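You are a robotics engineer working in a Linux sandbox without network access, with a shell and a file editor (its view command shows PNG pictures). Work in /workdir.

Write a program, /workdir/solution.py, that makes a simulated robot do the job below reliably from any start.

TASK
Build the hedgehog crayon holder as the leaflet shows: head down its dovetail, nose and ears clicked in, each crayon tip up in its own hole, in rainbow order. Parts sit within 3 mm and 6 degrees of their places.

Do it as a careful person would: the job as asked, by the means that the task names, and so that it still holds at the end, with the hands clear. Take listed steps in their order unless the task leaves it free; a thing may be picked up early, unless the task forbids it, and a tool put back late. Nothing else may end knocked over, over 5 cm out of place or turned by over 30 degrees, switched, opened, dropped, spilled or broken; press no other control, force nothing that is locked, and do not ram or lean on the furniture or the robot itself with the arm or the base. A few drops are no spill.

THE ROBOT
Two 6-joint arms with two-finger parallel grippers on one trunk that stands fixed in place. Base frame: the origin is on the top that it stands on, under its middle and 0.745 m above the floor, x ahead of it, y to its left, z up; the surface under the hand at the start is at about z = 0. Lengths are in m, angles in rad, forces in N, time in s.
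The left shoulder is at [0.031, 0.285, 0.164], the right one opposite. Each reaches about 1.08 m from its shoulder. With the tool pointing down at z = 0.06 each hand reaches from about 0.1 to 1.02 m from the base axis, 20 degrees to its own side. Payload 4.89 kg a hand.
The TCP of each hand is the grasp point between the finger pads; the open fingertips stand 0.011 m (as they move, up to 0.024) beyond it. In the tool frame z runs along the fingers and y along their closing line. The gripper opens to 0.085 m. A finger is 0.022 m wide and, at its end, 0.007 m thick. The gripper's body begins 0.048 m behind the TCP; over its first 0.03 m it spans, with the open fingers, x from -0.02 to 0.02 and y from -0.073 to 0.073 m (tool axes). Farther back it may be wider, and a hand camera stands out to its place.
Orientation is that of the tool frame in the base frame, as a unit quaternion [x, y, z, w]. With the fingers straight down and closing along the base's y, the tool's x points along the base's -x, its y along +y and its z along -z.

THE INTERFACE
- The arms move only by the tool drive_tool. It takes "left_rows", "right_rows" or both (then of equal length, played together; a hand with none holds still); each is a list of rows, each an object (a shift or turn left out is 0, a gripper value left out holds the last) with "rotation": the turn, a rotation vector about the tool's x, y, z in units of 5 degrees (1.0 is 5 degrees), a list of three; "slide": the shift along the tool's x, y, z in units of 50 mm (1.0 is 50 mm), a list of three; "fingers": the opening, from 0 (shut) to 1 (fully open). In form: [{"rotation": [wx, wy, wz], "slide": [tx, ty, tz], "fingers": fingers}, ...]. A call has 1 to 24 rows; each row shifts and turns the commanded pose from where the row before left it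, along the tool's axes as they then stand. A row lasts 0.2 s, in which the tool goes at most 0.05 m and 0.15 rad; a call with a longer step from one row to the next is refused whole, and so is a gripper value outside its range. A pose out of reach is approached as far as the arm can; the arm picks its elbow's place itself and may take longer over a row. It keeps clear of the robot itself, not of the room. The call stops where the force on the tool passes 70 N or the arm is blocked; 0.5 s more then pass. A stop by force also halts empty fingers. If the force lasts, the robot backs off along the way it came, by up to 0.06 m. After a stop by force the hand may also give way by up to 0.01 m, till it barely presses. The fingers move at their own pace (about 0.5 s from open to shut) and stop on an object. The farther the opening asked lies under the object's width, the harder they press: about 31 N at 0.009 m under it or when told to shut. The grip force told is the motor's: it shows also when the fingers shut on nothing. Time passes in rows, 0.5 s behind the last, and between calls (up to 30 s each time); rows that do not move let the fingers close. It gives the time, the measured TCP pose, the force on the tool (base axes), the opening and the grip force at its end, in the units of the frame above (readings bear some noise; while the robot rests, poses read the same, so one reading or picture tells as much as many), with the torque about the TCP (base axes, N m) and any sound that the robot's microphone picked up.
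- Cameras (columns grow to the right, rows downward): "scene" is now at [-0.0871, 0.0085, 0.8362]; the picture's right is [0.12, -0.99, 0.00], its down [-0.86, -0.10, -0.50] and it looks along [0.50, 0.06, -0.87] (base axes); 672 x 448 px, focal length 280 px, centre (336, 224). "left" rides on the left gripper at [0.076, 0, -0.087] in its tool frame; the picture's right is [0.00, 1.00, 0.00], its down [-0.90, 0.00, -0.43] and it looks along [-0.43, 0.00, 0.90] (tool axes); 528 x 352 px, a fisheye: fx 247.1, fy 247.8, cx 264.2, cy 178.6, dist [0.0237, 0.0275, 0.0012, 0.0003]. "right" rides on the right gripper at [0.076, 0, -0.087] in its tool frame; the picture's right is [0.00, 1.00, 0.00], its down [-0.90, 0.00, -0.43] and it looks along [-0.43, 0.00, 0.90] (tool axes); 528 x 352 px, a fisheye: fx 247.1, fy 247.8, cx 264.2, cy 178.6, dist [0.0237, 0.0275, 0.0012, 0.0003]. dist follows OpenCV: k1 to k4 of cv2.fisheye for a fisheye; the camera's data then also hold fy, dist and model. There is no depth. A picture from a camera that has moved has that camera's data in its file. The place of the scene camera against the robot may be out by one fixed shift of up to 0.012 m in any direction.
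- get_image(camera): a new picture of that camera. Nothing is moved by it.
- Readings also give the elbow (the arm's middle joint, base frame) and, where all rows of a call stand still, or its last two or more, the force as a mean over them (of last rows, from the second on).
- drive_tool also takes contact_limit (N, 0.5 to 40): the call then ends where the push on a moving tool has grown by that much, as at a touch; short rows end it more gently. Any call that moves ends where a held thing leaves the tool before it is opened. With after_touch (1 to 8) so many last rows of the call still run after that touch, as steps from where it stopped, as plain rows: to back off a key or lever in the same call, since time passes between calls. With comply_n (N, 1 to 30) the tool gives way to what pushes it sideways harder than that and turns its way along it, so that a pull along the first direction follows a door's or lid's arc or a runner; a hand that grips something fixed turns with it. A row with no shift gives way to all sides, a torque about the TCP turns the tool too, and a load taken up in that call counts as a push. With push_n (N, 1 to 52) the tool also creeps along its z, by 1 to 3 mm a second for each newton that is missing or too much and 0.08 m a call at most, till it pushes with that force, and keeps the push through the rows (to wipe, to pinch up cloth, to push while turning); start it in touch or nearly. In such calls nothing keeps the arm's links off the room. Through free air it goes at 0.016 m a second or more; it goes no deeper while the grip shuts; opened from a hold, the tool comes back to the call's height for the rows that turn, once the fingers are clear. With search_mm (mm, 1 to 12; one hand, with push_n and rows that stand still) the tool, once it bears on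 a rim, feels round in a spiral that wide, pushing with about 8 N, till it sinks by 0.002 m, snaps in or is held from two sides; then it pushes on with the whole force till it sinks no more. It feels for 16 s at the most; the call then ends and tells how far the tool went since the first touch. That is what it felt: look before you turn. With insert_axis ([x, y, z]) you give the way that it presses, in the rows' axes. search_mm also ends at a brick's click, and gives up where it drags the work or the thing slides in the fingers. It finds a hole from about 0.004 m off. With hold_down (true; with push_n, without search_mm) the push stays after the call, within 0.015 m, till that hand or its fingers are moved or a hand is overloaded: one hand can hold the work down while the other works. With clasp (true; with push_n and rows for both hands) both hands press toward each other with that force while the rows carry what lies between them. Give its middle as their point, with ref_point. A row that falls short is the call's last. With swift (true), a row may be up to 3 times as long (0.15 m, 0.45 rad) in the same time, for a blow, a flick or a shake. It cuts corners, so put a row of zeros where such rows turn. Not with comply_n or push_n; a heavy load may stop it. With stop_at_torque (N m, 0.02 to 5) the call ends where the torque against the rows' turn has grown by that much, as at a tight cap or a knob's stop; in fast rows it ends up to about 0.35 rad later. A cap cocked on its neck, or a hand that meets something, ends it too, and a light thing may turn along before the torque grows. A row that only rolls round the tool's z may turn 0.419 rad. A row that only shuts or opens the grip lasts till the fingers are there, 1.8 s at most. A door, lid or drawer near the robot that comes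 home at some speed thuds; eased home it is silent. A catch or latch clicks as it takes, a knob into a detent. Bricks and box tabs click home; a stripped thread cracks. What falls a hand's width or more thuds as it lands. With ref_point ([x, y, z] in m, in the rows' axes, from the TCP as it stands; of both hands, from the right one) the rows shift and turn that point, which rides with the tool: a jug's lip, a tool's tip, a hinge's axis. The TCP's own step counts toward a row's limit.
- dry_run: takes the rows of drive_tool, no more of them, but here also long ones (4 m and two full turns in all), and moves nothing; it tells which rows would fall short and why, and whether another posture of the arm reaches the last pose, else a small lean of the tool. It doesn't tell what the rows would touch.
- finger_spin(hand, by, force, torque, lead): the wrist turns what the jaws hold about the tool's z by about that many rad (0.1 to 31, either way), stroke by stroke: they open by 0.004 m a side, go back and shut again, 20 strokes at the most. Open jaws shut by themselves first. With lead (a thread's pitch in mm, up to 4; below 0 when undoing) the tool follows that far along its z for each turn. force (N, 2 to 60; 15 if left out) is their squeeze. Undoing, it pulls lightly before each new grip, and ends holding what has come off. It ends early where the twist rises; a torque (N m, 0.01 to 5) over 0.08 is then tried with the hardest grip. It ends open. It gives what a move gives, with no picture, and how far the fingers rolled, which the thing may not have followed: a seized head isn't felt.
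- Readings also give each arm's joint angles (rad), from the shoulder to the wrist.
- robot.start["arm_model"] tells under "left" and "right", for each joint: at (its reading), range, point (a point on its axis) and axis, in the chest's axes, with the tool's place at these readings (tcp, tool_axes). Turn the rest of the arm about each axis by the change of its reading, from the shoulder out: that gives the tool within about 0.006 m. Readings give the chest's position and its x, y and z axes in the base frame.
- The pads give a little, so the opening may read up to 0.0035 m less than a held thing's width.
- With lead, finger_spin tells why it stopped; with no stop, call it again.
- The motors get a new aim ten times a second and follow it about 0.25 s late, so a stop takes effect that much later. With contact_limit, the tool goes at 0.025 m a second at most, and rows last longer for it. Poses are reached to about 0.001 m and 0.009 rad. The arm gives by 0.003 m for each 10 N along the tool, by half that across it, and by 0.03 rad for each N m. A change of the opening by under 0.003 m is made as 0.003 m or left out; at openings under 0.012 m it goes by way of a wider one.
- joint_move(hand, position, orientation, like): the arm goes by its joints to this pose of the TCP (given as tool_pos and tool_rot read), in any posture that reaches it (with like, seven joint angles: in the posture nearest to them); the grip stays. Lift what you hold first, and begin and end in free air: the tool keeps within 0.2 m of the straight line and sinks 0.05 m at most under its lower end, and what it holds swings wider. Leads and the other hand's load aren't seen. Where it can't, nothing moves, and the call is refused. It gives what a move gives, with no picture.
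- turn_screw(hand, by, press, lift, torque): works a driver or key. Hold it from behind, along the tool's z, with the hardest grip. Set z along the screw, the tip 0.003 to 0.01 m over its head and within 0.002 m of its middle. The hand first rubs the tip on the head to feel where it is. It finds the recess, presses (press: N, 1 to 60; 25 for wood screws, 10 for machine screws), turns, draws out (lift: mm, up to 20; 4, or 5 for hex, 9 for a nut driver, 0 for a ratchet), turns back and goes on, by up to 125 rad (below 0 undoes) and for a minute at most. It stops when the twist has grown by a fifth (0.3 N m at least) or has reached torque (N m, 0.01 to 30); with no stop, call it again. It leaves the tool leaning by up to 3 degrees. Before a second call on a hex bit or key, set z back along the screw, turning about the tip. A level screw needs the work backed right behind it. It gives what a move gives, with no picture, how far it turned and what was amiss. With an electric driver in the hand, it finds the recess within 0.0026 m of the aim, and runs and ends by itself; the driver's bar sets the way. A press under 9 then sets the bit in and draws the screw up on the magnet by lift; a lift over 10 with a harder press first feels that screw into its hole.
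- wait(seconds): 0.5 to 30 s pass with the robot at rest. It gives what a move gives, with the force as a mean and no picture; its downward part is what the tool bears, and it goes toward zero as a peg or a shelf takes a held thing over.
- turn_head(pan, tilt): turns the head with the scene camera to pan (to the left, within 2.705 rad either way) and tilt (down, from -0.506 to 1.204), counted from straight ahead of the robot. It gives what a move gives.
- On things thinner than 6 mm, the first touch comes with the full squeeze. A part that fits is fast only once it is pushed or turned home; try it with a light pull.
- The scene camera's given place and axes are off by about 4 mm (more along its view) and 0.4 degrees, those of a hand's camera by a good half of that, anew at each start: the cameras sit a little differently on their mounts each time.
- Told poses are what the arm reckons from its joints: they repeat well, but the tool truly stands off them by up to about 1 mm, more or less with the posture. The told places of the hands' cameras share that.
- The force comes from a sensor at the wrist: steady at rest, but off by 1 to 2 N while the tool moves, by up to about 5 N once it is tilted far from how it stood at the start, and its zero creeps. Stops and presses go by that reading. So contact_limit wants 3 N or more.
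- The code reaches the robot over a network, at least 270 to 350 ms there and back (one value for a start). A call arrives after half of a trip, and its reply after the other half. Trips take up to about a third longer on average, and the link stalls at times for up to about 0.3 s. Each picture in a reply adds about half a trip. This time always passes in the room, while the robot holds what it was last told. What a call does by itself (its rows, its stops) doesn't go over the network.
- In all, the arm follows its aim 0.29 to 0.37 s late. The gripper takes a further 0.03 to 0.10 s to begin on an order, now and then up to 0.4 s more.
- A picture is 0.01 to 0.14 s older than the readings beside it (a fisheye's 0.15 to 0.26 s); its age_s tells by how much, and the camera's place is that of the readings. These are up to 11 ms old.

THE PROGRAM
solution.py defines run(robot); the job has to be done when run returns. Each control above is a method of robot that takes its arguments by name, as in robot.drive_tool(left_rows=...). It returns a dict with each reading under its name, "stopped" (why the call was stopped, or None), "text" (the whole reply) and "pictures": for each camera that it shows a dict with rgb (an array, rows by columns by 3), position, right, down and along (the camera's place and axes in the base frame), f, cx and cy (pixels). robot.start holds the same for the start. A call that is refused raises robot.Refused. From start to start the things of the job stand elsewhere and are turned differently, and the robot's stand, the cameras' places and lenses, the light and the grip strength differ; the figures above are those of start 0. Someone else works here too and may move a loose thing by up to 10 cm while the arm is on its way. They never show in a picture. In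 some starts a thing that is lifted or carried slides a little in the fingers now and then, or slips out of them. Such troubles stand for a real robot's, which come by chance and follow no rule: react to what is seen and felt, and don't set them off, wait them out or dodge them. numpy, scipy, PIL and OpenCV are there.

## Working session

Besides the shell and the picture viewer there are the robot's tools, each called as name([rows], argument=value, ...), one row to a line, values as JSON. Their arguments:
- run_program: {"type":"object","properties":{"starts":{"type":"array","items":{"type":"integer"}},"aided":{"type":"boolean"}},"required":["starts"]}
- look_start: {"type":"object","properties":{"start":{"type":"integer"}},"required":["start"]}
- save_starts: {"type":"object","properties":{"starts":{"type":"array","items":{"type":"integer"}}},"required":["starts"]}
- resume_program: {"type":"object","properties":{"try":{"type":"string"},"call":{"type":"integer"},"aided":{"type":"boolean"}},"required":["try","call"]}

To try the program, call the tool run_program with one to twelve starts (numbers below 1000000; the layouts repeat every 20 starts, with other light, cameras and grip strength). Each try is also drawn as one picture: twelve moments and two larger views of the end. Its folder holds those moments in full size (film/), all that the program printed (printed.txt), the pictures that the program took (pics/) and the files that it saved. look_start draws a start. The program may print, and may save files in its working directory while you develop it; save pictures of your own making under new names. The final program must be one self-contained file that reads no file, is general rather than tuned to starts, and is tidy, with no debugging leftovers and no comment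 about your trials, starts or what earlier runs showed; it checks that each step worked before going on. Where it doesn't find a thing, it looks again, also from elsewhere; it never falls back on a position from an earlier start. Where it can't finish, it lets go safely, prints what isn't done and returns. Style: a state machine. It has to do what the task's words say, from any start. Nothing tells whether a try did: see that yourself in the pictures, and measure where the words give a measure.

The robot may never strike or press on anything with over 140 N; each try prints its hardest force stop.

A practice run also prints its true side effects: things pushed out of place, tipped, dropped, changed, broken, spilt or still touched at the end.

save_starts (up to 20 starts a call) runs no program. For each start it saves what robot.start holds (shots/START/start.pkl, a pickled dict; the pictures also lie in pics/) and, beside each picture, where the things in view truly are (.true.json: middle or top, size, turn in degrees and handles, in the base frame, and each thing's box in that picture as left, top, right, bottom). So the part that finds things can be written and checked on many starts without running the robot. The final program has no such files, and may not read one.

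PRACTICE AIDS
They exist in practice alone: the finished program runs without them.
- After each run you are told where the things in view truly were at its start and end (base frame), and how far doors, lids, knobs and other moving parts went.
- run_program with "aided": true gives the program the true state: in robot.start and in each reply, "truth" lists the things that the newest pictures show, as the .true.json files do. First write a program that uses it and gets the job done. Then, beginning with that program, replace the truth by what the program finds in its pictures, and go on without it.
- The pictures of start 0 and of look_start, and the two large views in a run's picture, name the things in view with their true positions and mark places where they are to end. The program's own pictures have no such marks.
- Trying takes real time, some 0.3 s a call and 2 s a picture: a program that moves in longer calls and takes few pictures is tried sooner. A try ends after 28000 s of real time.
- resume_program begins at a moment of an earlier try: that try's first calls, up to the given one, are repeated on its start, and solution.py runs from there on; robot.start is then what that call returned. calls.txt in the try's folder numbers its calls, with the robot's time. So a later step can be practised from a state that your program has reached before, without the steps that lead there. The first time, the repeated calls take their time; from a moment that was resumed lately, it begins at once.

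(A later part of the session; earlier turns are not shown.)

View /workdir/v/all.png

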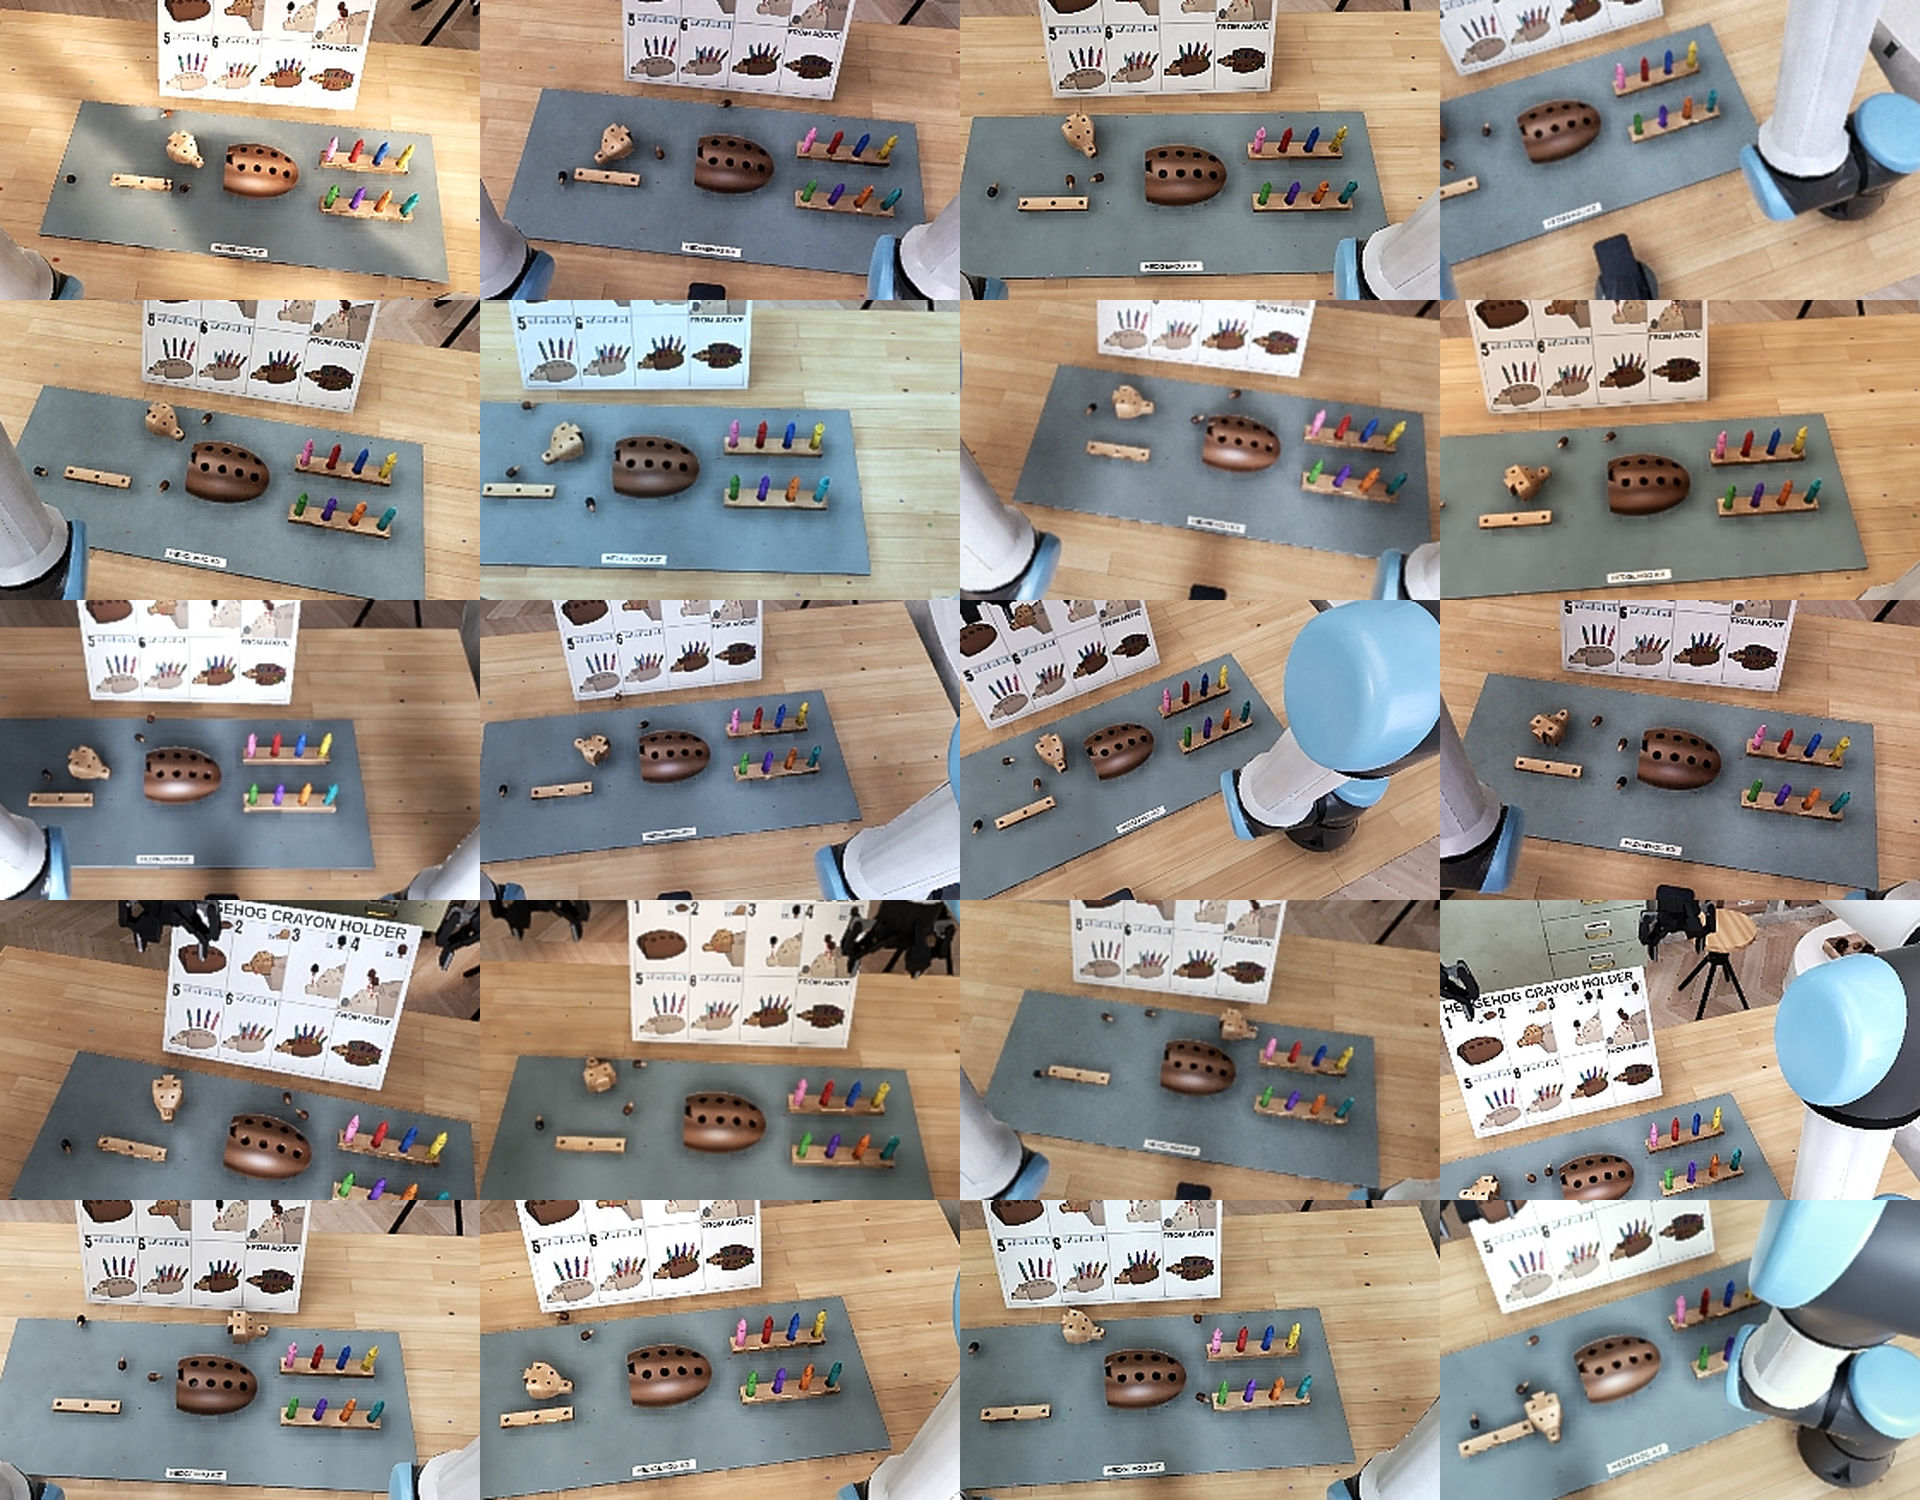

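```bash
cd /workdir && mkdir -p dev && cat > dev/base.py <<'E'
import math, pickle, os, sys
import numpy as np
from scipy.spatial.transform import Rotation as Rot

def Rz(a): return Rot.from_rotvec([0,0,a]).as_matrix()
def Ry(a): return Rot.from_rotvec([0,a,0]).as_matrix()
def Rx(a): return Rot.from_rotvec([a,0,0]).as_matrix()
DOWN=np.diag([-1.0,1.0,-1.0])
CAM_P=np.array([0.076,0,-0.087])
CAM_A=np.array([-0.4305,0,0.9026])
D=math.radians

class Bot:
    def __init__(s,robot):
        s.r=robot; s.last=robot.start; s.log=[]
    def pose(s,h):
        return np.array(s.last[h+'_tool_pos'],float),Rot.from_quat(s.last[h+'_tool_rot']).as_matrix()
    def rows(s,p0,R0,p1,R1,step=0.04,astep=0.12,fingers=None):
        rv=Rot.from_matrix(R0.T@R1).as_rotvec()
        n=max(1,math.ceil(np.linalg.norm(p1-p0)/step),math.ceil(np.linalg.norm(rv)/astep))
        out=[];R=R0
        for i in range(n):
            row={'slide':list(map(float,R.T@(p1-p0)/n/0.05)),'rotation':list(map(float,rv/n/D(5)))}
            if fingers is not None: row['fingers']=fingers
            out.append(row); R=R@Rot.from_rotvec(rv/n).as_matrix()
        return out
    def drive(s,h,rows,**kw):
        for i in range(0,len(rows),24):
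            s.last=s.r.drive_tool(**{h+'_rows':rows[i:i+24]},**kw)
            if s.last['stopped']: print('STOP',s.last['stopped']);break
        return s.last
    def move(s,h,p,R=None,step=0.04,astep=0.12,fingers=None,**kw):
        p0,R0=s.pose(h)
        if R is None: R=R0
        p=np.array(p,float)
        s.drive(h,s.rows(p0,R0,p,R,step,astep,fingers),**kw)
        p1,R1=s.pose(h)
        print('move',h,p.round(4),'err',((p1-p)*1000).round(1),np.degrees(Rot.from_matrix(R.T@R1).as_rotvec()).round(2),'t',s.last['time'],'F',s.last[h+'_ft_force'],'w',s.last[h+'_width'])
    def snap(s,cam,name=None):
        r=s.r.get_image(camera=cam)
        pic=r['pictures'][cam]
        s.log.append((name,cam,r))
        pickle.dump(s.log,open('log.pkl','wb'))
        return pic
    def look(s,h,target,dist,R,name=None):
        cam=np.array(target)-dist*(R@CAM_A)
        s.move(h,cam-R@CAM_P,R)
        return s.snap(h,name)
E
cat > dev/e1.py <<'E'
def run(robot):
    b=Bot(robot)
    print(os.getcwd(),os.listdir('.'),os.path.exists('/workdir/dev'))
    T={t['name']:t for t in robot.start['truth']}
    print(robot.start['truth'])
    b.move('right',[0.35,-0.45,0.35])
    b.move('left',[0.42,0.1,0.37])
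    R=Ry(D(-28))@DOWN
    b.look('left',[0.63,0.0,0.133],0.33,R,'leaf')
    print(b.last['text'])
    for y in (0.15,0.05,-0.05,-0.15):
        b.look('left',[0.645,y,0.17],0.18,R,'leafT')
    for y in (-0.15,-0.05,0.05,0.15):
        b.look('left',[0.585,y,0.07],0.18,R,'leafB')
    R=Ry(D(25.5))@DOWN
    b.move('left',[0.42,0.1,0.25])
    b.look('left',[0.365,-0.029,0.06],0.19,R,'body')
    b.look('left',[0.365,0.02,0.06],0.17,R,'body')
    b.look('left',[0.389,0.122,0.03],0.17,R,'head')
    b.look('left',[0.313,0.114,0.016],0.16,R,'ear')
    b.look('left',[0.305,0.341,0.016],0.16,R,'nose')
    print(b.log[-1][2]['text'])
    print(b.log[-1][2].keys())
E
cat dev/base.py dev/e1.py > solution.py
```

```text
(no output)
```

run_program(starts=[0], aided=true)

```text
start 0: the program ran to its end; ended at 38 s after 31 calls; force stops 0; side effects: none; picture: runs/003_start0/film.png
truly, at the start (base frame, m): hedgehog head middle [0.389, 0.122, 0.029], turned 57.0 degrees; red jumbo crayon middle [0.41, -0.202, 0.053], turned -90.0 degrees; orange jumbo crayon middle [0.31, -0.248, 0.053], turned -90.0 degrees; yellow jumbo crayon middle [0.41, -0.294, 0.053], turned -90.0 degrees; green jumbo crayon middle [0.31, -0.156, 0.053], turned -90.0 degrees; teal jumbo crayon middle [0.31, -0.294, 0.053], turned -90.0 degrees; blue jumbo crayon middle [0.41, -0.248, 0.053], turned -90.0 degrees; purple jumbo crayon middle [0.31, -0.202, 0.053], turned -90.0 degrees; pink jumbo crayon middle [0.41, -0.156, 0.053], turned -90.0 degrees; hedgehog nose middle [0.305, 0.341, 0.016], turned 93.0 degrees; hedgehog ear middle [0.313, 0.114, 0.016], turned 139.0 degrees; hedgehog ear middle [0.48, 0.18, 0.016], turned -58.0 degrees; hedgehog leaflet middle [0.638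, 0.0, 0.133], turned -89.0 degrees; hedgehog body middle [0.365, -0.029, 0.038], turned -90.0 degrees
truly, at the end (base frame, m): hedgehog head middle [0.389, 0.122, 0.029], turned 57.0 degrees; red jumbo crayon middle [0.41, -0.202, 0.053], turned -90.0 degrees; orange jumbo crayon middle [0.31, -0.248, 0.053], turned -90.0 degrees; yellow jumbo crayon middle [0.41, -0.294, 0.053], turned -90.0 degrees; green jumbo crayon middle [0.31, -0.156, 0.053], turned -90.0 degrees; teal jumbo crayon middle [0.31, -0.294, 0.053], turned -90.0 degrees; blue jumbo crayon middle [0.41, -0.248, 0.053], turned -90.0 degrees; purple jumbo crayon middle [0.31, -0.202, 0.053], turned -90.0 degrees; pink jumbo crayon middle [0.41, -0.156, 0.053], turned -90.0 degrees; hedgehog nose middle [0.305, 0.341, 0.016], turned 93.0 degrees; hedgehog ear middle [0.313, 0.114, 0.016], turned 139.0 degrees; hedgehog ear middle [0.48, 0.18, 0.016], turned -58.0 degrees; hedgehog kit board middle [0.345, 0.0, 0.013], turned -90.0 degrees; hedgehog body middle [0.365, -0.029, 0.038], turned -90.0 degrees; hedgehog leaflet middle [0.638, 0.0, 0.133], turned -89.0 degrees
left [0.4727 0.     0.2882] err [0.3 0.5 0. ] [ 0.17  0.34 -0.28] t 6.0 F [-1.7, -1.7, 3.3] w 0.0853
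time: 6.0
left_tool_pos: [0.473, 0.0005, 0.2882]
left_tool_rot: [-0.002, 0.971, -0.002, 0.239]
left_ft_force: [-1.7, -1.7, 3.3]
left_torque: [0.23, 0.0, 0.12]
left_width: 0.0853
left_finger_force: 0.2
left_joint angles: [0.686, 0.077, 0.0, 1.813, 2.278, 1.868, 0.632]
left_elbow: [0.0809, 0.394, 0.5881]
right_tool_pos: [0.3501, -0.4499, 0.3493]
right_tool_rot: [0.001, 1.0, 0.0, 0.0]
right_ft_force: [0.5, 0.0, -0.3]
right_torque: [0.0, 0.07, 0.01]
right_width: 0.0853
right_finger_force: 0.0
right_joint angles: [-0.579, -0.564, 0.0, 1.96, 1.396, 1.571, -0.579]
right_elbow: [-0.1261, -0.2901, 0.523]
left joints allow a turn about the tool's z of: [3.665, -2.443]
chest position: [0.0, 0.0001, 0.164]
chest axes: [[1.0, 0.0, 0.0], [0.0, 1.0, 0.0], [0.0, 0.0, 1.0]]
head pan, tilt: [0.115, 1.045]
move left [0.6083 0.15   0.2359] err [ 0.4 -0.2  0.9] [-0.22 -0.02  0.06] t 8.7 F [-1.6, -2.1, 2.6] w 0.0853
move left [0.6083 0.05   0.2359] err [-0.7 -0.4  0.2] [ 0.17 -0.02  0.19] t 11.0 F [-1.6, -1.7, 2.7] w 0.0853
move left [ 0.6083 -0.05    0.2359] err [ 0.  -0.1 -0.2] [-0.19 -0.24  0.17] t 13.1 F [-1.7, -1.7, 3.7] w 0.0853
move left [ 0.6083 -0.15    0.2359] err [ 0.6 -0.1  0.8] [ 0.19  0.23 -0.17] t 15.2 F [-1.0, -1.6, 2.7] w 0.0853
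move left [ 0.5483 -0.15    0.1359] err [-0.1  0.4 -0.4] [-0.11 -0.24  0.03] t 17.3 F [-1.4, -1.8, 2.6] w 0.0853
move left [ 0.5483 -0.05    0.1359] err [ 0.2  0.1 -0.4] [-0.08 -0.24  0.14] t 19.4 F [-1.6, -2.6, 2.7] w 0.0853
move left [0.5483 0.05   0.1359] err [-0.2 -0.3  0.1] [ 0.56  0.23 -0.14] t 21.5 F [-1.5, -2.4, 3.4] w 0.0853
move left [0.5483 0.15   0.1359] err [-0.9 -0.3  0.9] [-0.25  0.23 -0.06] t 23.6 F [-2.0, -2.4, 2.8] w 0.0853
move left [0.42 0.1  0.25] err [ 0.3 -0.2 -0.5] [-0.25 -0.36 -0.06] t 26.2 F [-1.2, -1.8, 2.2] w 0.0853
move left [ 0.3961 -0.029   0.1388] err [-1.1 -0.5 -0.3] [-0.11  0.15 -0.03] t 28.8 F [-0.5, 1.5, -0.9] w 0.0853
move left [0.3961 0.02   0.1188] err [1.  0.2 0. ] [0.22 0.04 0.05] t 30.7 F [-0.9, 0.9, -1.5] w 0.0853
move left [0.4201 0.122  0.0888] err [-0.2  0.1 -0.1] [0.22 0.15 0.05] t 32.8 F [-1.1, 0.3, -2.4] w 0.0853
move left [0.3441 0.114  0.0648] err [-0.4 -0.3 -0.1] [ 0.   -0.09  0.  ] t 34.7 F [-0.3, 1.3, -1.9] w 0.0853
move left [0.3361 0.341  0.0648] err [1.  0.1 0.4] [0.   0.15 0.  ] t 37.5 F [-0.9, 0.7, -1.9] w 0.0853
taken
dict_keys(['stopped', 'text', 'taken', 'truth', 'pictures'])
```

```bash
cd /workdir && ls runs/003_start0 runs/003_start0/pics && head -c 1500 runs/003_start0/printed.txt; echo; cat runs/003_start0/calls.txt | head -8
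```

```text
runs/003_start0:
calls.txt
film
film.png
log.pkl
pics
printed.txt
solution.py

runs/003_start0/pics:
000_left.json
000_left.png
000_right.json
000_right.png
000_scene.json
000_scene.png
005_left.json
005_left.png
007_left.json
007_left.png
010_left.json
010_left.png
012_left.json
012_left.png
014_left.json
014_left.png
017_left.json
017_left.png
019_left.json
019_left.png
021_left.json
021_left.png
024_left.json
024_left.png
028_left.json
028_left.png
030_left.json
030_left.png
032_left.json
032_left.png
035_left.json
035_left.png
037_left.json
037_left.png
/workdir/runs/003_start0 ['.link', 'solution.py', 'printed.txt', 'pics'] True
[{'name': 'hedgehog head', 'centre': [0.389, 0.122, 0.029], 'size': [0.076, 0.054, 0.04], 'yaw': 57.0, 'tilt': 0, 'foot_top_z': [0.009, 0.049]}, {'name': 'red jumbo crayon', 'centre': [0.41, -0.202, 0.053], 'size': [0.014, 0.014, 0.088], 'yaw': -90.0, 'tilt': 0, 'foot_top_z': [0.009, 0.097]}, {'name': 'orange jumbo crayon', 'centre': [0.31, -0.248, 0.053], 'size': [0.014, 0.014, 0.088], 'yaw': -90.0, 'tilt': 0, 'foot_top_z': [0.009, 0.097]}, {'name': 'yellow jumbo crayon', 'centre': [0.41, -0.294, 0.053], 'size': [0.014, 0.014, 0.088], 'yaw': -90.0, 'tilt': 0, 'foot_top_z': [0.009, 0.097]}, {'name': 'green jumbo crayon', 'centre': [0.31, -0.156, 0.053], 'size': [0.014, 0.014, 0.088], 'yaw': -90.0, 'tilt': 0, 'foot_top_z': [0.009, 0.097]}, {'name': 'teal jumbo crayon', 'centre': [0.31, -0.294, 0.053], 'size': [0.014, 0.014, 0.088], 'yaw': -90.0, 'tilt': 0, 'foot_top_z': [0.009, 0.097]}, {'name': 'blue jumbo crayon', 'centre': [0.41, -0.248, 0.053], 'size': [0.014, 0.014, 0.088], 'yaw': -90.0, 'tilt': 0, 'foot_top_z': [0.009, 0.097]}, {'name': 'purple jumbo crayon', 'centre': [0.31, -0.202, 0.053], 'size': [0.014, 0.014, 0.088], 'yaw':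 -90.0, 'tilt': 0, 'foot_top_z': [0.009, 0.097]}, {'name': 'pink jumbo crayon', 'centre': [0.41, -0.156, 0.053], 'size': [0.014, 0.014, 0.088], 'yaw': -90.0, 'tilt': 0, 'foot_top_z': [0.009, 0.097]}, {'name': 'hedgehog nose', 'centre': [0.305, 0.341, 0.016], 'size': [0.0
1 2.2 s drive_tool
2 4.0 s drive_tool
3 6.0 s drive_tool
4 6.3 s get_image
5 8.7 s drive_tool
6 9.1 s get_image
7 11.0 s drive_tool
8 11.3 s get_image
```

View /workdir/runs/003_start0/film.png

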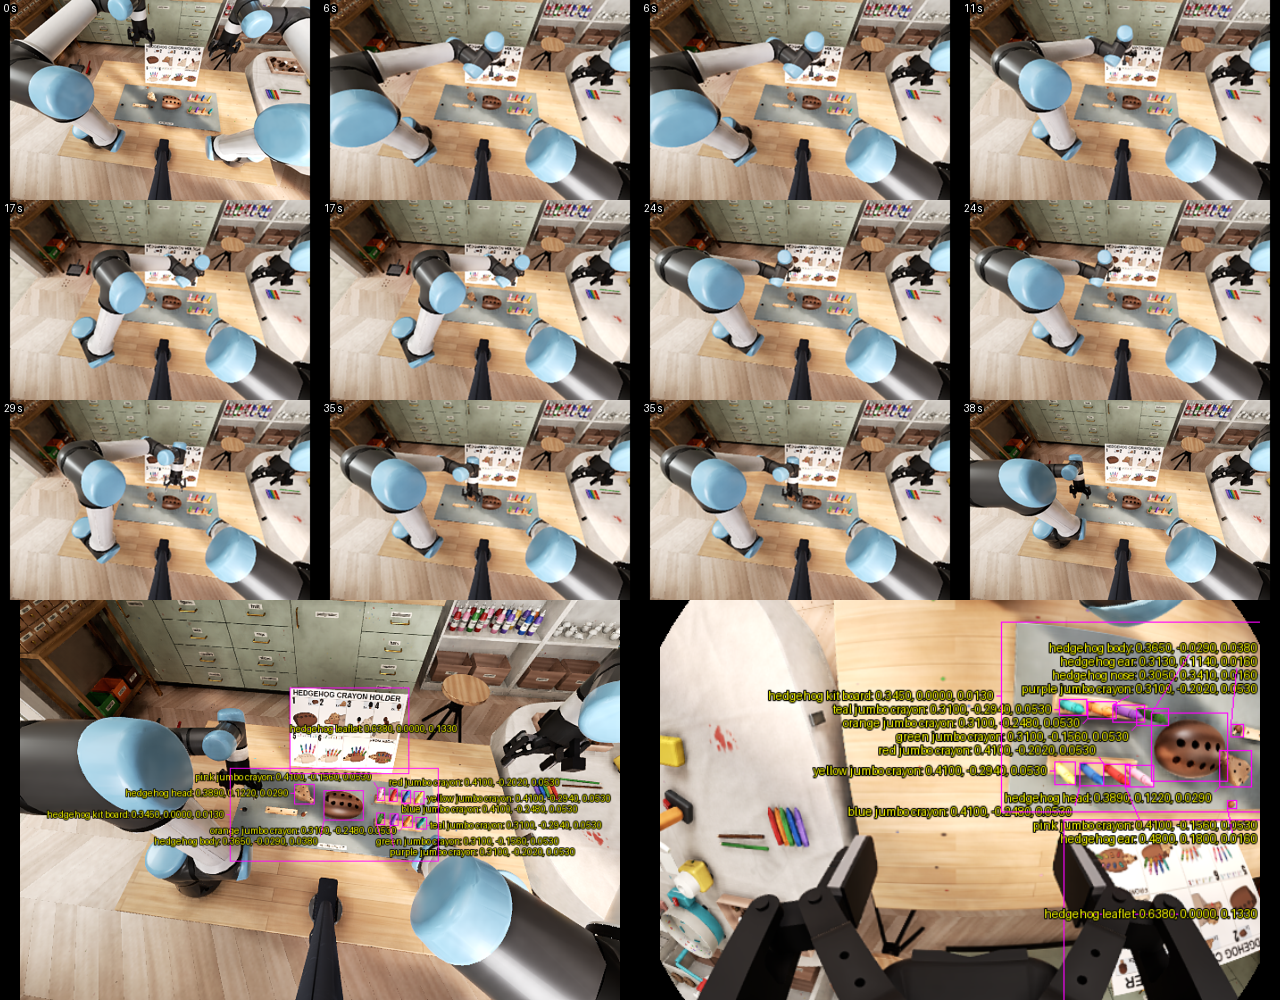

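```bash
cd /workdir && cat > dev/mont.py <<'E'
import sys,pickle
from PIL import Image
def mont(ims,cols,path,scale=1):
    w,h=ims[0].size; w=int(w*scale);h=int(h*scale)
    rows=(len(ims)+cols-1)//cols
    W=Image.new('RGB',(cols*w,rows*h))
    for i,im in enumerate(ims): W.paste(im.resize((w,h),Image.BICUBIC),((i%cols)*w,(i//cols)*h))
    W.save(path)
E
python3 -c "
import sys;sys.path.insert(0,'dev')
from mont import *
L=pickle.load(open('runs/003_start0/log.pkl','rb'))
ims=[Image.fromarray(r['pictures'][c]['rgb']).rotate(180) for n,c,r in L]
mont([ims[0]],1,'v/a.png',3)
mont([i.crop((130,70,400,280)) for i in ims[1:5]+ims[8:4:-1]],4,'v/b.png',1.85)
mont([i.crop((100,50,430,310)) for i in ims[9:13]],2,'v/c.png',2.8)
"
```

```text
(no output)
```

View /workdir/v/a.png

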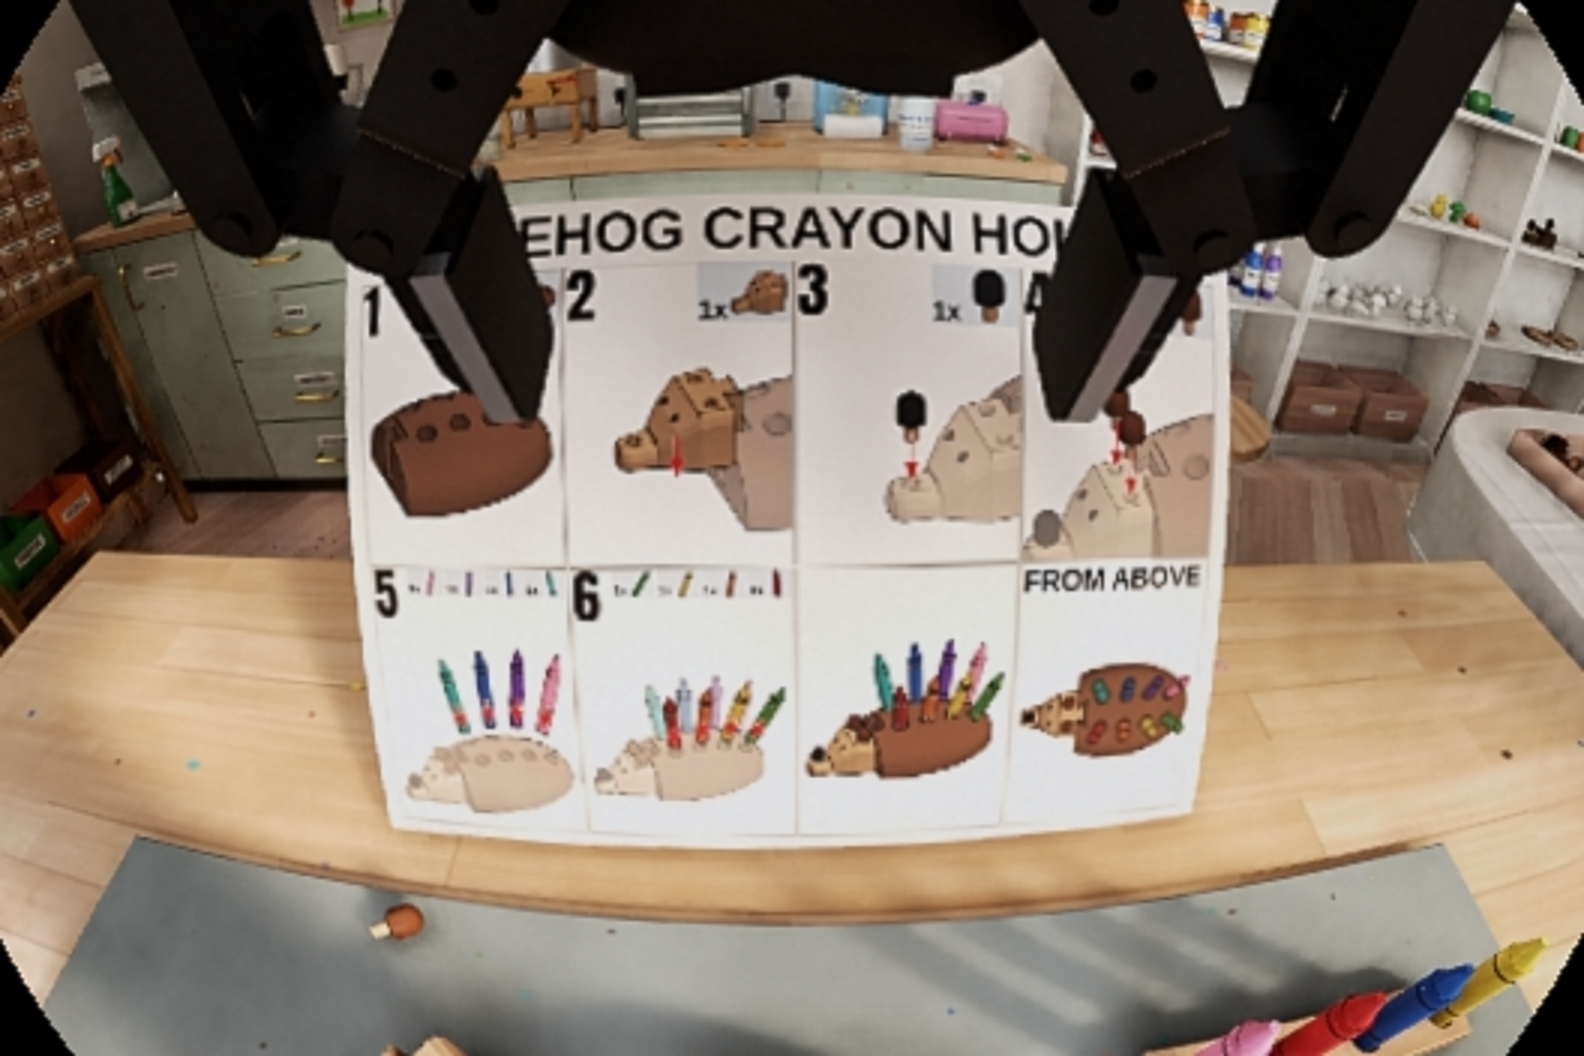

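View /workdir/v/b.png

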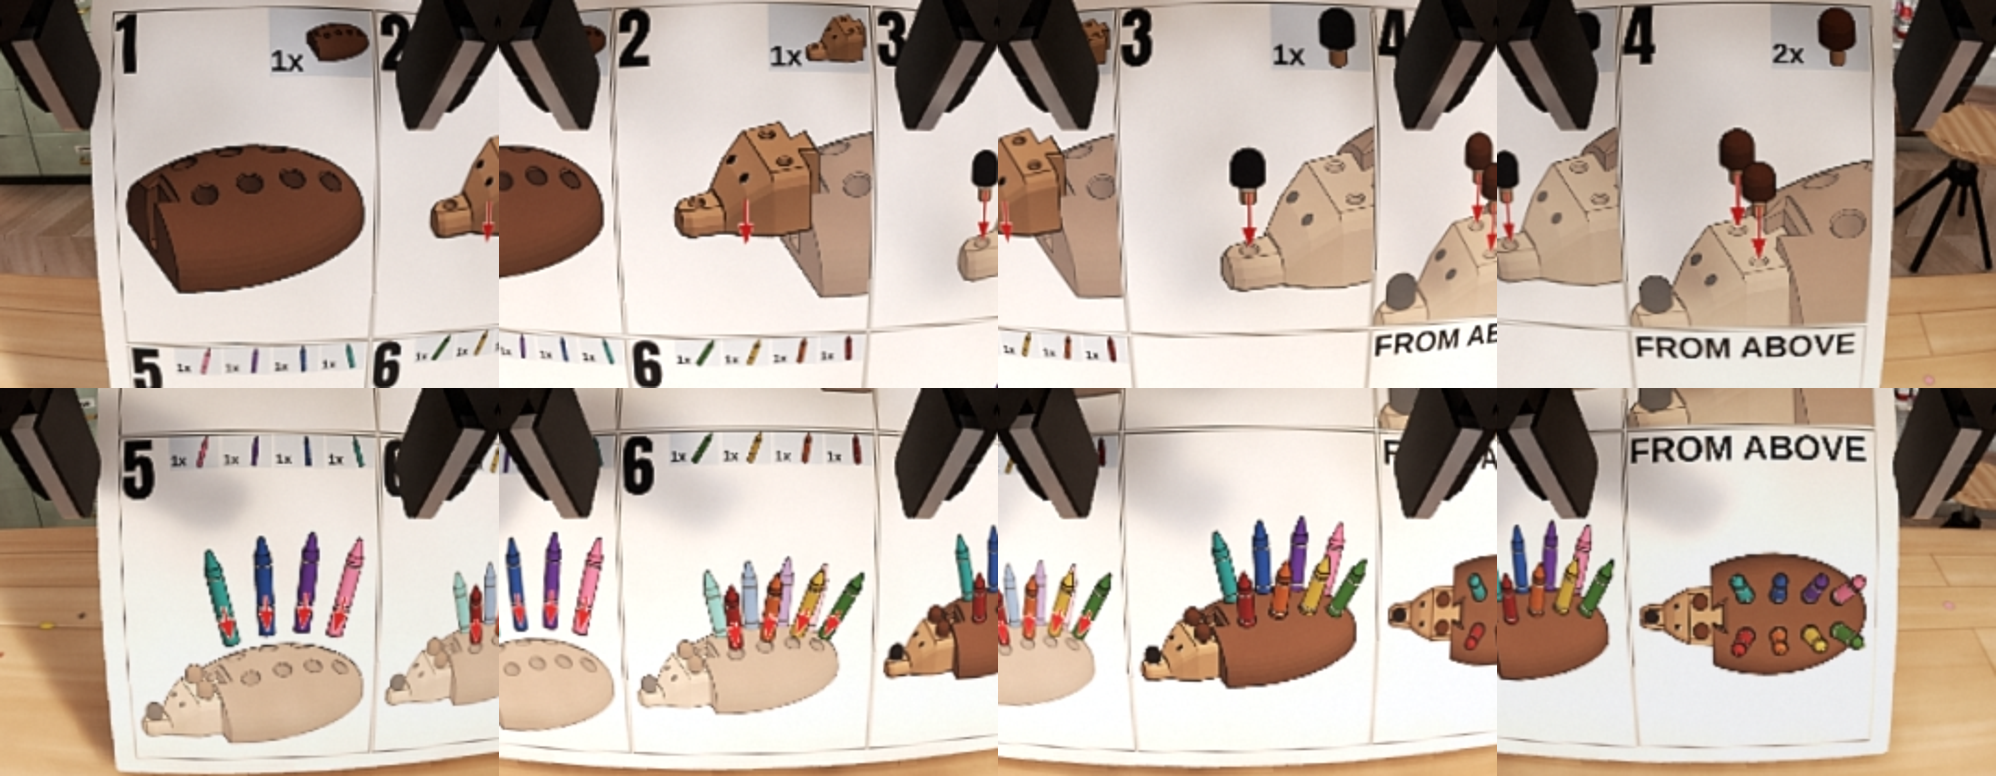

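View /workdir/v/c.png

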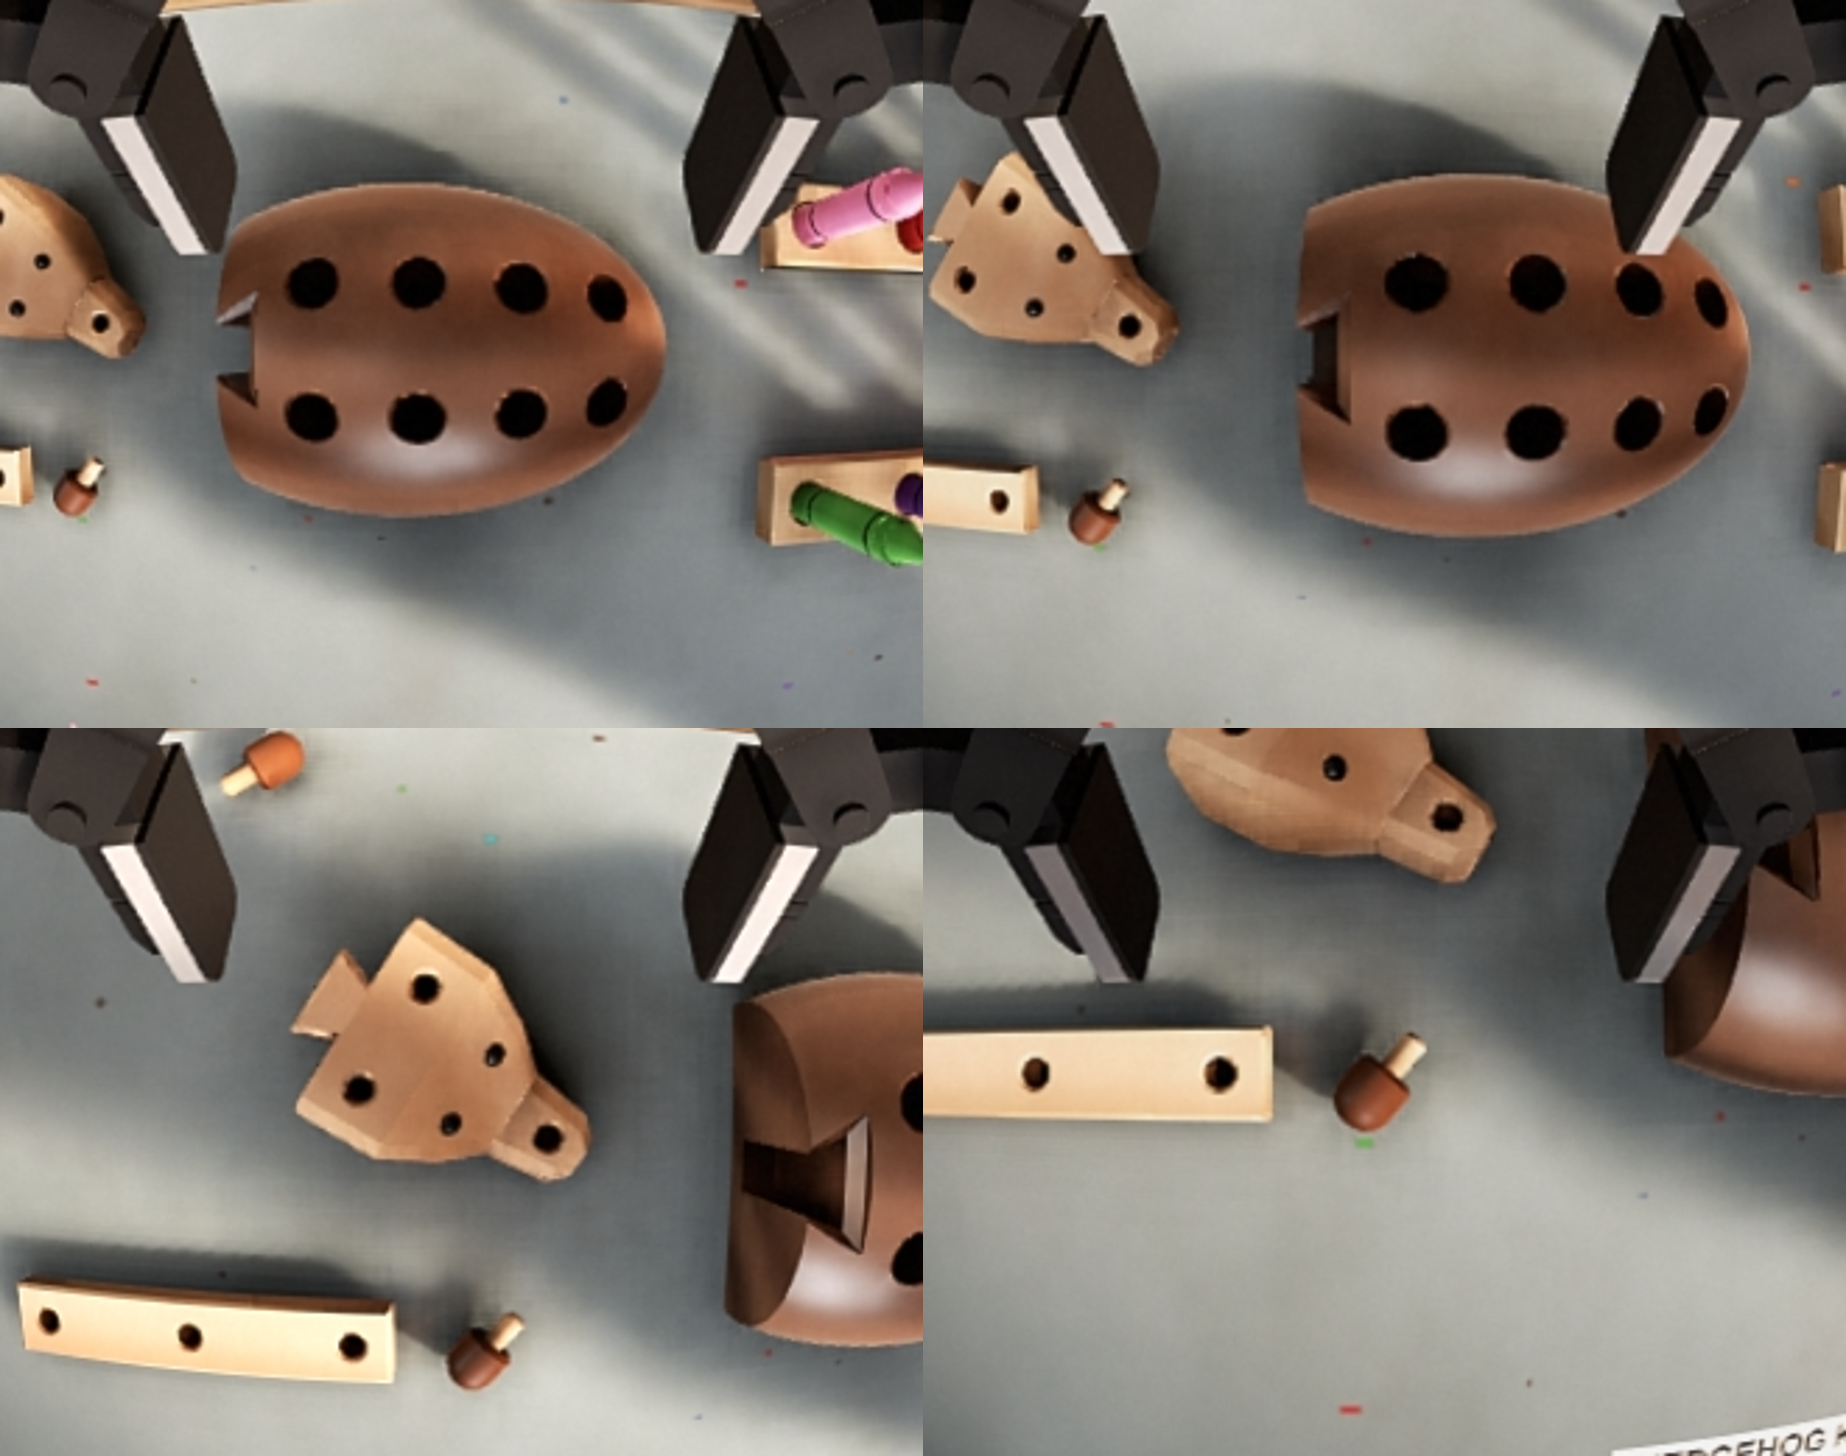

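```bash
cd /workdir && cat > dev/e2.py <<'E'
def run(robot):
    b=Bot(robot)
    b.move('right',[0.35,-0.45,0.35])
    b.move('left',[0.36,0.1,0.2],DOWN)
    def rep(tag):
        p,R=b.pose('left'); print(tag,(p*1000).round(1),np.degrees(Rot.from_matrix(DOWN.T@R).as_rotvec()).round(2),b.last['time'],b.last['left_joint angles'])
    rep('a')
    for i in range(2):
        b.last=robot.wait(seconds=0.5); rep('wait')
    for i in range(3):
        b.drive('left',[{}]); rep('zero')
    for i in range(6):
        b.drive('left',[{'slide':[0.0003/0.05,0,0]}]); rep('+.3x')
    for i in range(6):
        b.drive('left',[{'slide':[-0.0003/0.05,0,0]}]); rep('-.3x')
    for i in range(3):
        b.drive('left',[{'slide':[0,0.001/0.05,0]}]); rep('+1y')
    for i in range(3):
        b.drive('left',[{'slide':[0,-0.001/0.05,0]}]); rep('-1y')
    for i in range(3):
        b.drive('left',[{'slide':[0,0,0.01/0.05]}]); rep('+10z')
    for i in range(3):
        b.drive('left',[{'slide':[0,0,-0.01/0.05]}]); rep('-10z')
    for i in range(4):
        b.move('left',[0.36,0.1,0.2],DOWN)
    def view(target,dist,yaw,pitch,name):
        R=Rz(D(yaw))@Ry(D(pitch))@DOWN
        cam=np.array(target)-dist*(R@CAM_A)
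        b.move('left',cam-R@CAM_P,R)
        b.last=robot.wait(seconds=0.5)
        b.snap('left',name)
    for yaw in (-135,-90,-45,0,45,90,135):
        view([0.365,-0.02,0.06],0.19,yaw,25,'body')
        view([0.365,-0.02,0.06],0.18,yaw,0,'body')
    for yaw in (135,90,45,0,-45,-90,-135):
        view([0.389,0.122,0.03],0.19,yaw,20,'head')
        view([0.389,0.122,0.03],0.18,yaw,-10,'head')
    for w in (1,0.7,0.5,0.3,0.165,0):
        b.move('left',[0.3,0.25,0.12],DOWN,fingers=w)
        b.last=robot.wait(seconds=0.5)
        b.snap('left','fing')
E
cat dev/base.py dev/e2.py > solution.py
```

```text
(no output)
```

run_program(starts=[0], aided=true)

```text
start 0: the program ran to its end; ended at 185 s after 137 calls; force stops 0; side effects: none; picture: runs/004_start0/film.png
truly, at the start (base frame, m): hedgehog head middle [0.389, 0.122, 0.029], turned 57.0 degrees; red jumbo crayon middle [0.41, -0.202, 0.053], turned -90.0 degrees; orange jumbo crayon middle [0.31, -0.248, 0.053], turned -90.0 degrees; yellow jumbo crayon middle [0.41, -0.294, 0.053], turned -90.0 degrees; green jumbo crayon middle [0.31, -0.156, 0.053], turned -90.0 degrees; teal jumbo crayon middle [0.31, -0.294, 0.053], turned -90.0 degrees; blue jumbo crayon middle [0.41, -0.248, 0.053], turned -90.0 degrees; purple jumbo crayon middle [0.31, -0.202, 0.053], turned -90.0 degrees; pink jumbo crayon middle [0.41, -0.156, 0.053], turned -90.0 degrees; hedgehog nose middle [0.305, 0.341, 0.016], turned 93.0 degrees; hedgehog ear middle [0.313, 0.114, 0.016], turned 139.0 degrees; hedgehog ear middle [0.48, 0.18, 0.016], turned -58.0 degrees; hedgehog leaflet middle [0.638, 0.0, 0.133], turned -89.0 degrees; hedgehog body middle [0.365, -0.029, 0.038], turned -90.0 degrees
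truly, at the end (base frame, m): hedgehog head middle [0.389, 0.122, 0.029], turned 57.0 degrees; red jumbo crayon middle [0.41, -0.202, 0.053], turned -90.0 degrees; orange jumbo crayon middle [0.31, -0.248, 0.053], turned -90.0 degrees; yellow jumbo crayon middle [0.41, -0.294, 0.053], turned -90.0 degrees; green jumbo crayon middle [0.31, -0.156, 0.053], turned -90.0 degrees; teal jumbo crayon middle [0.31, -0.294, 0.053], turned -90.0 degrees; blue jumbo crayon middle [0.41, -0.248, 0.053], turned -90.0 degrees; purple jumbo crayon middle [0.31, -0.202, 0.053], turned -90.0 degrees; pink jumbo crayon middle [0.41, -0.156, 0.053], turned -90.0 degrees; hedgehog nose middle [0.305, 0.341, 0.016], turned 93.0 degrees; hedgehog ear middle [0.313, 0.114, 0.016], turned 139.0 degrees; hedgehog ear middle [0.48, 0.18, 0.016], turned -58.0 degrees; hedgehog kit board middle [0.345, 0.0, 0.013], turned -90.0 degrees; hedgehog body middle [0.365, -0.029, 0.038], turned -90.0 degrees; hedgehog leaflet middle [0.638, 0.0, 0.133], turned -89.0 degrees
0853
move left [ 0.365  -0.0215  0.1355] err [-0.2  0.6 -0.1] [ 0.08  0.24 -0.16] t 93.3 F [-1.3, 0.6, 0.7] w 0.0853
move left [0.3435 0.0015 0.139 ] err [-0.5  0.2  0.3] [-0.15 -0.04 -0.1 ] t 97.8 F [-1.8, -2.9, 3.0] w 0.0853
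move left [ 0.3661 -0.0211  0.1355] err [ 0.8  0.5 -0.2] [ 0.06 -0.15  0.18] t 101.5 F [-1.9, 0.1, 0.0] w 0.0853
move left [0.3724 0.1386 0.1114] err [-1.2 -1.1  0.3] [ 0.05 -0.06 -0.09] t 105.5 F [-1.6, -1.3, 1.9] w 0.0853
move left [0.3993 0.1117 0.1041] err [-0.2  0.2  0.6] [-0.09  0.22 -0.15] t 109.5 F [-1.8, 0.7, -0.7] w 0.0853
move left [0.389  0.1455 0.1114] err [ 0.3  0.  -0.2] [-0.2  -0.13  0.21] t 114.0 F [-1.3, -2.0, 0.4] w 0.0853
move left [0.389  0.1074 0.1041] err [-0.3 -0.4 -0.1] [0.33 0.1  0.05] t 117.9 F [-1.6, 0.6, -0.5] w 0.0853
move left [0.4056 0.1386 0.1114] err [-0.1  0.5  0.6] [ 0.08 -0.03  0.01] t 122.4 F [-1.5, 0.3, -0.6] w 0.0853
move left [0.3787 0.1117 0.1041] err [-0.5  0.2 -0.4] [-0.03 -0.19 -0.35] t 126.3 F [-0.7, 0.2, 0.7] w 0.0853
move left [0.4125 0.122  0.1114] err [ 0.2 -0.4 -0.1] [0.09 0.04 0.13] t 130.7 F [-1.0, 1.2, -2.0] w 0.0853
move left [0.3744 0.122  0.1041] err [0.3 0.5 0.5] [-0.11 -0.21  0.01] t 134.6 F [-1.1, -0.6, 1.2] w 0.0853
move left [0.4056 0.1054 0.1114] err [-0.5 -0.7 -0.5] [ 0.11 -0.01  0.39] t 139.1 F [-1.4, 1.5, -2.3] w 0.0853
move left [0.3787 0.1323 0.1041] err [0.3 0.4 0.9] [-0.37  0.1   0.13] t 142.9 F [-1.5, -1.0, 1.0] w 0.0853
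move left [0.389  0.0985 0.1114] err [ 0.2  0.5 -0.5] [ 0.36 -0.45 -0.18] t 147.4 F [-1.3, 0.7, -1.1] w 0.0853
move left [0.389  0.1366 0.1041] err [ 0.6 -0.5  0.5] [-0.32  0.1   0.11] t 151.3 F [-1.8, -1.3, 0.7] w 0.0853
move left [0.3724 0.1054 0.1114] err [-0.6  0.4 -0.4] [ 0.27 -0.04  0.41] t 155.8 F [-1.6, -0.2, 1.1] w 0.0853
move left [0.3993 0.1323 0.1041] err [ 0.3 -0.1  1.2] [-0.15 -0.12  0.07] t 159.7 F [-1.5, 0.2, -0.2] w 0.0853
move left [0.3  0.25 0.12] err [ 0.   0.2 -0.5] [ 0.   -0.34  0.  ] t 166.5 F [-1.5, -0.5, 0.2] w 0.0853
move left [0.3  0.25 0.12] err [-0.2 -0.2  0.2] [0.   0.23 0.11] t 170.2 F [-1.4, -0.2, 0.1] w 0.0592
move left [0.3  0.25 0.12] err [-0.2 -0.2  0.2] [0.   0.23 0.11] t 173.3 F [-1.6, -0.2, 0.0] w 0.0424
move left [0.3  0.25 0.12] err [ 0.2  0.2 -0.3] [-0.11 -0.34 -0.34] t 176.4 F [-1.2, -0.5, 0.9] w 0.0252
move left [0.3  0.25 0.12] err [ 0.1  0.  -0.3] [0.   0.23 0.23] t 179.5 F [-0.8, -0.6, 0.4] w 0.0144
move left [0.3  0.25 0.12] err [ 0.1  0.  -0.3] [ 0.    0.23 -0.34] t 183.2 F [-1.3, -0.3, -0.1] w 0.0
```

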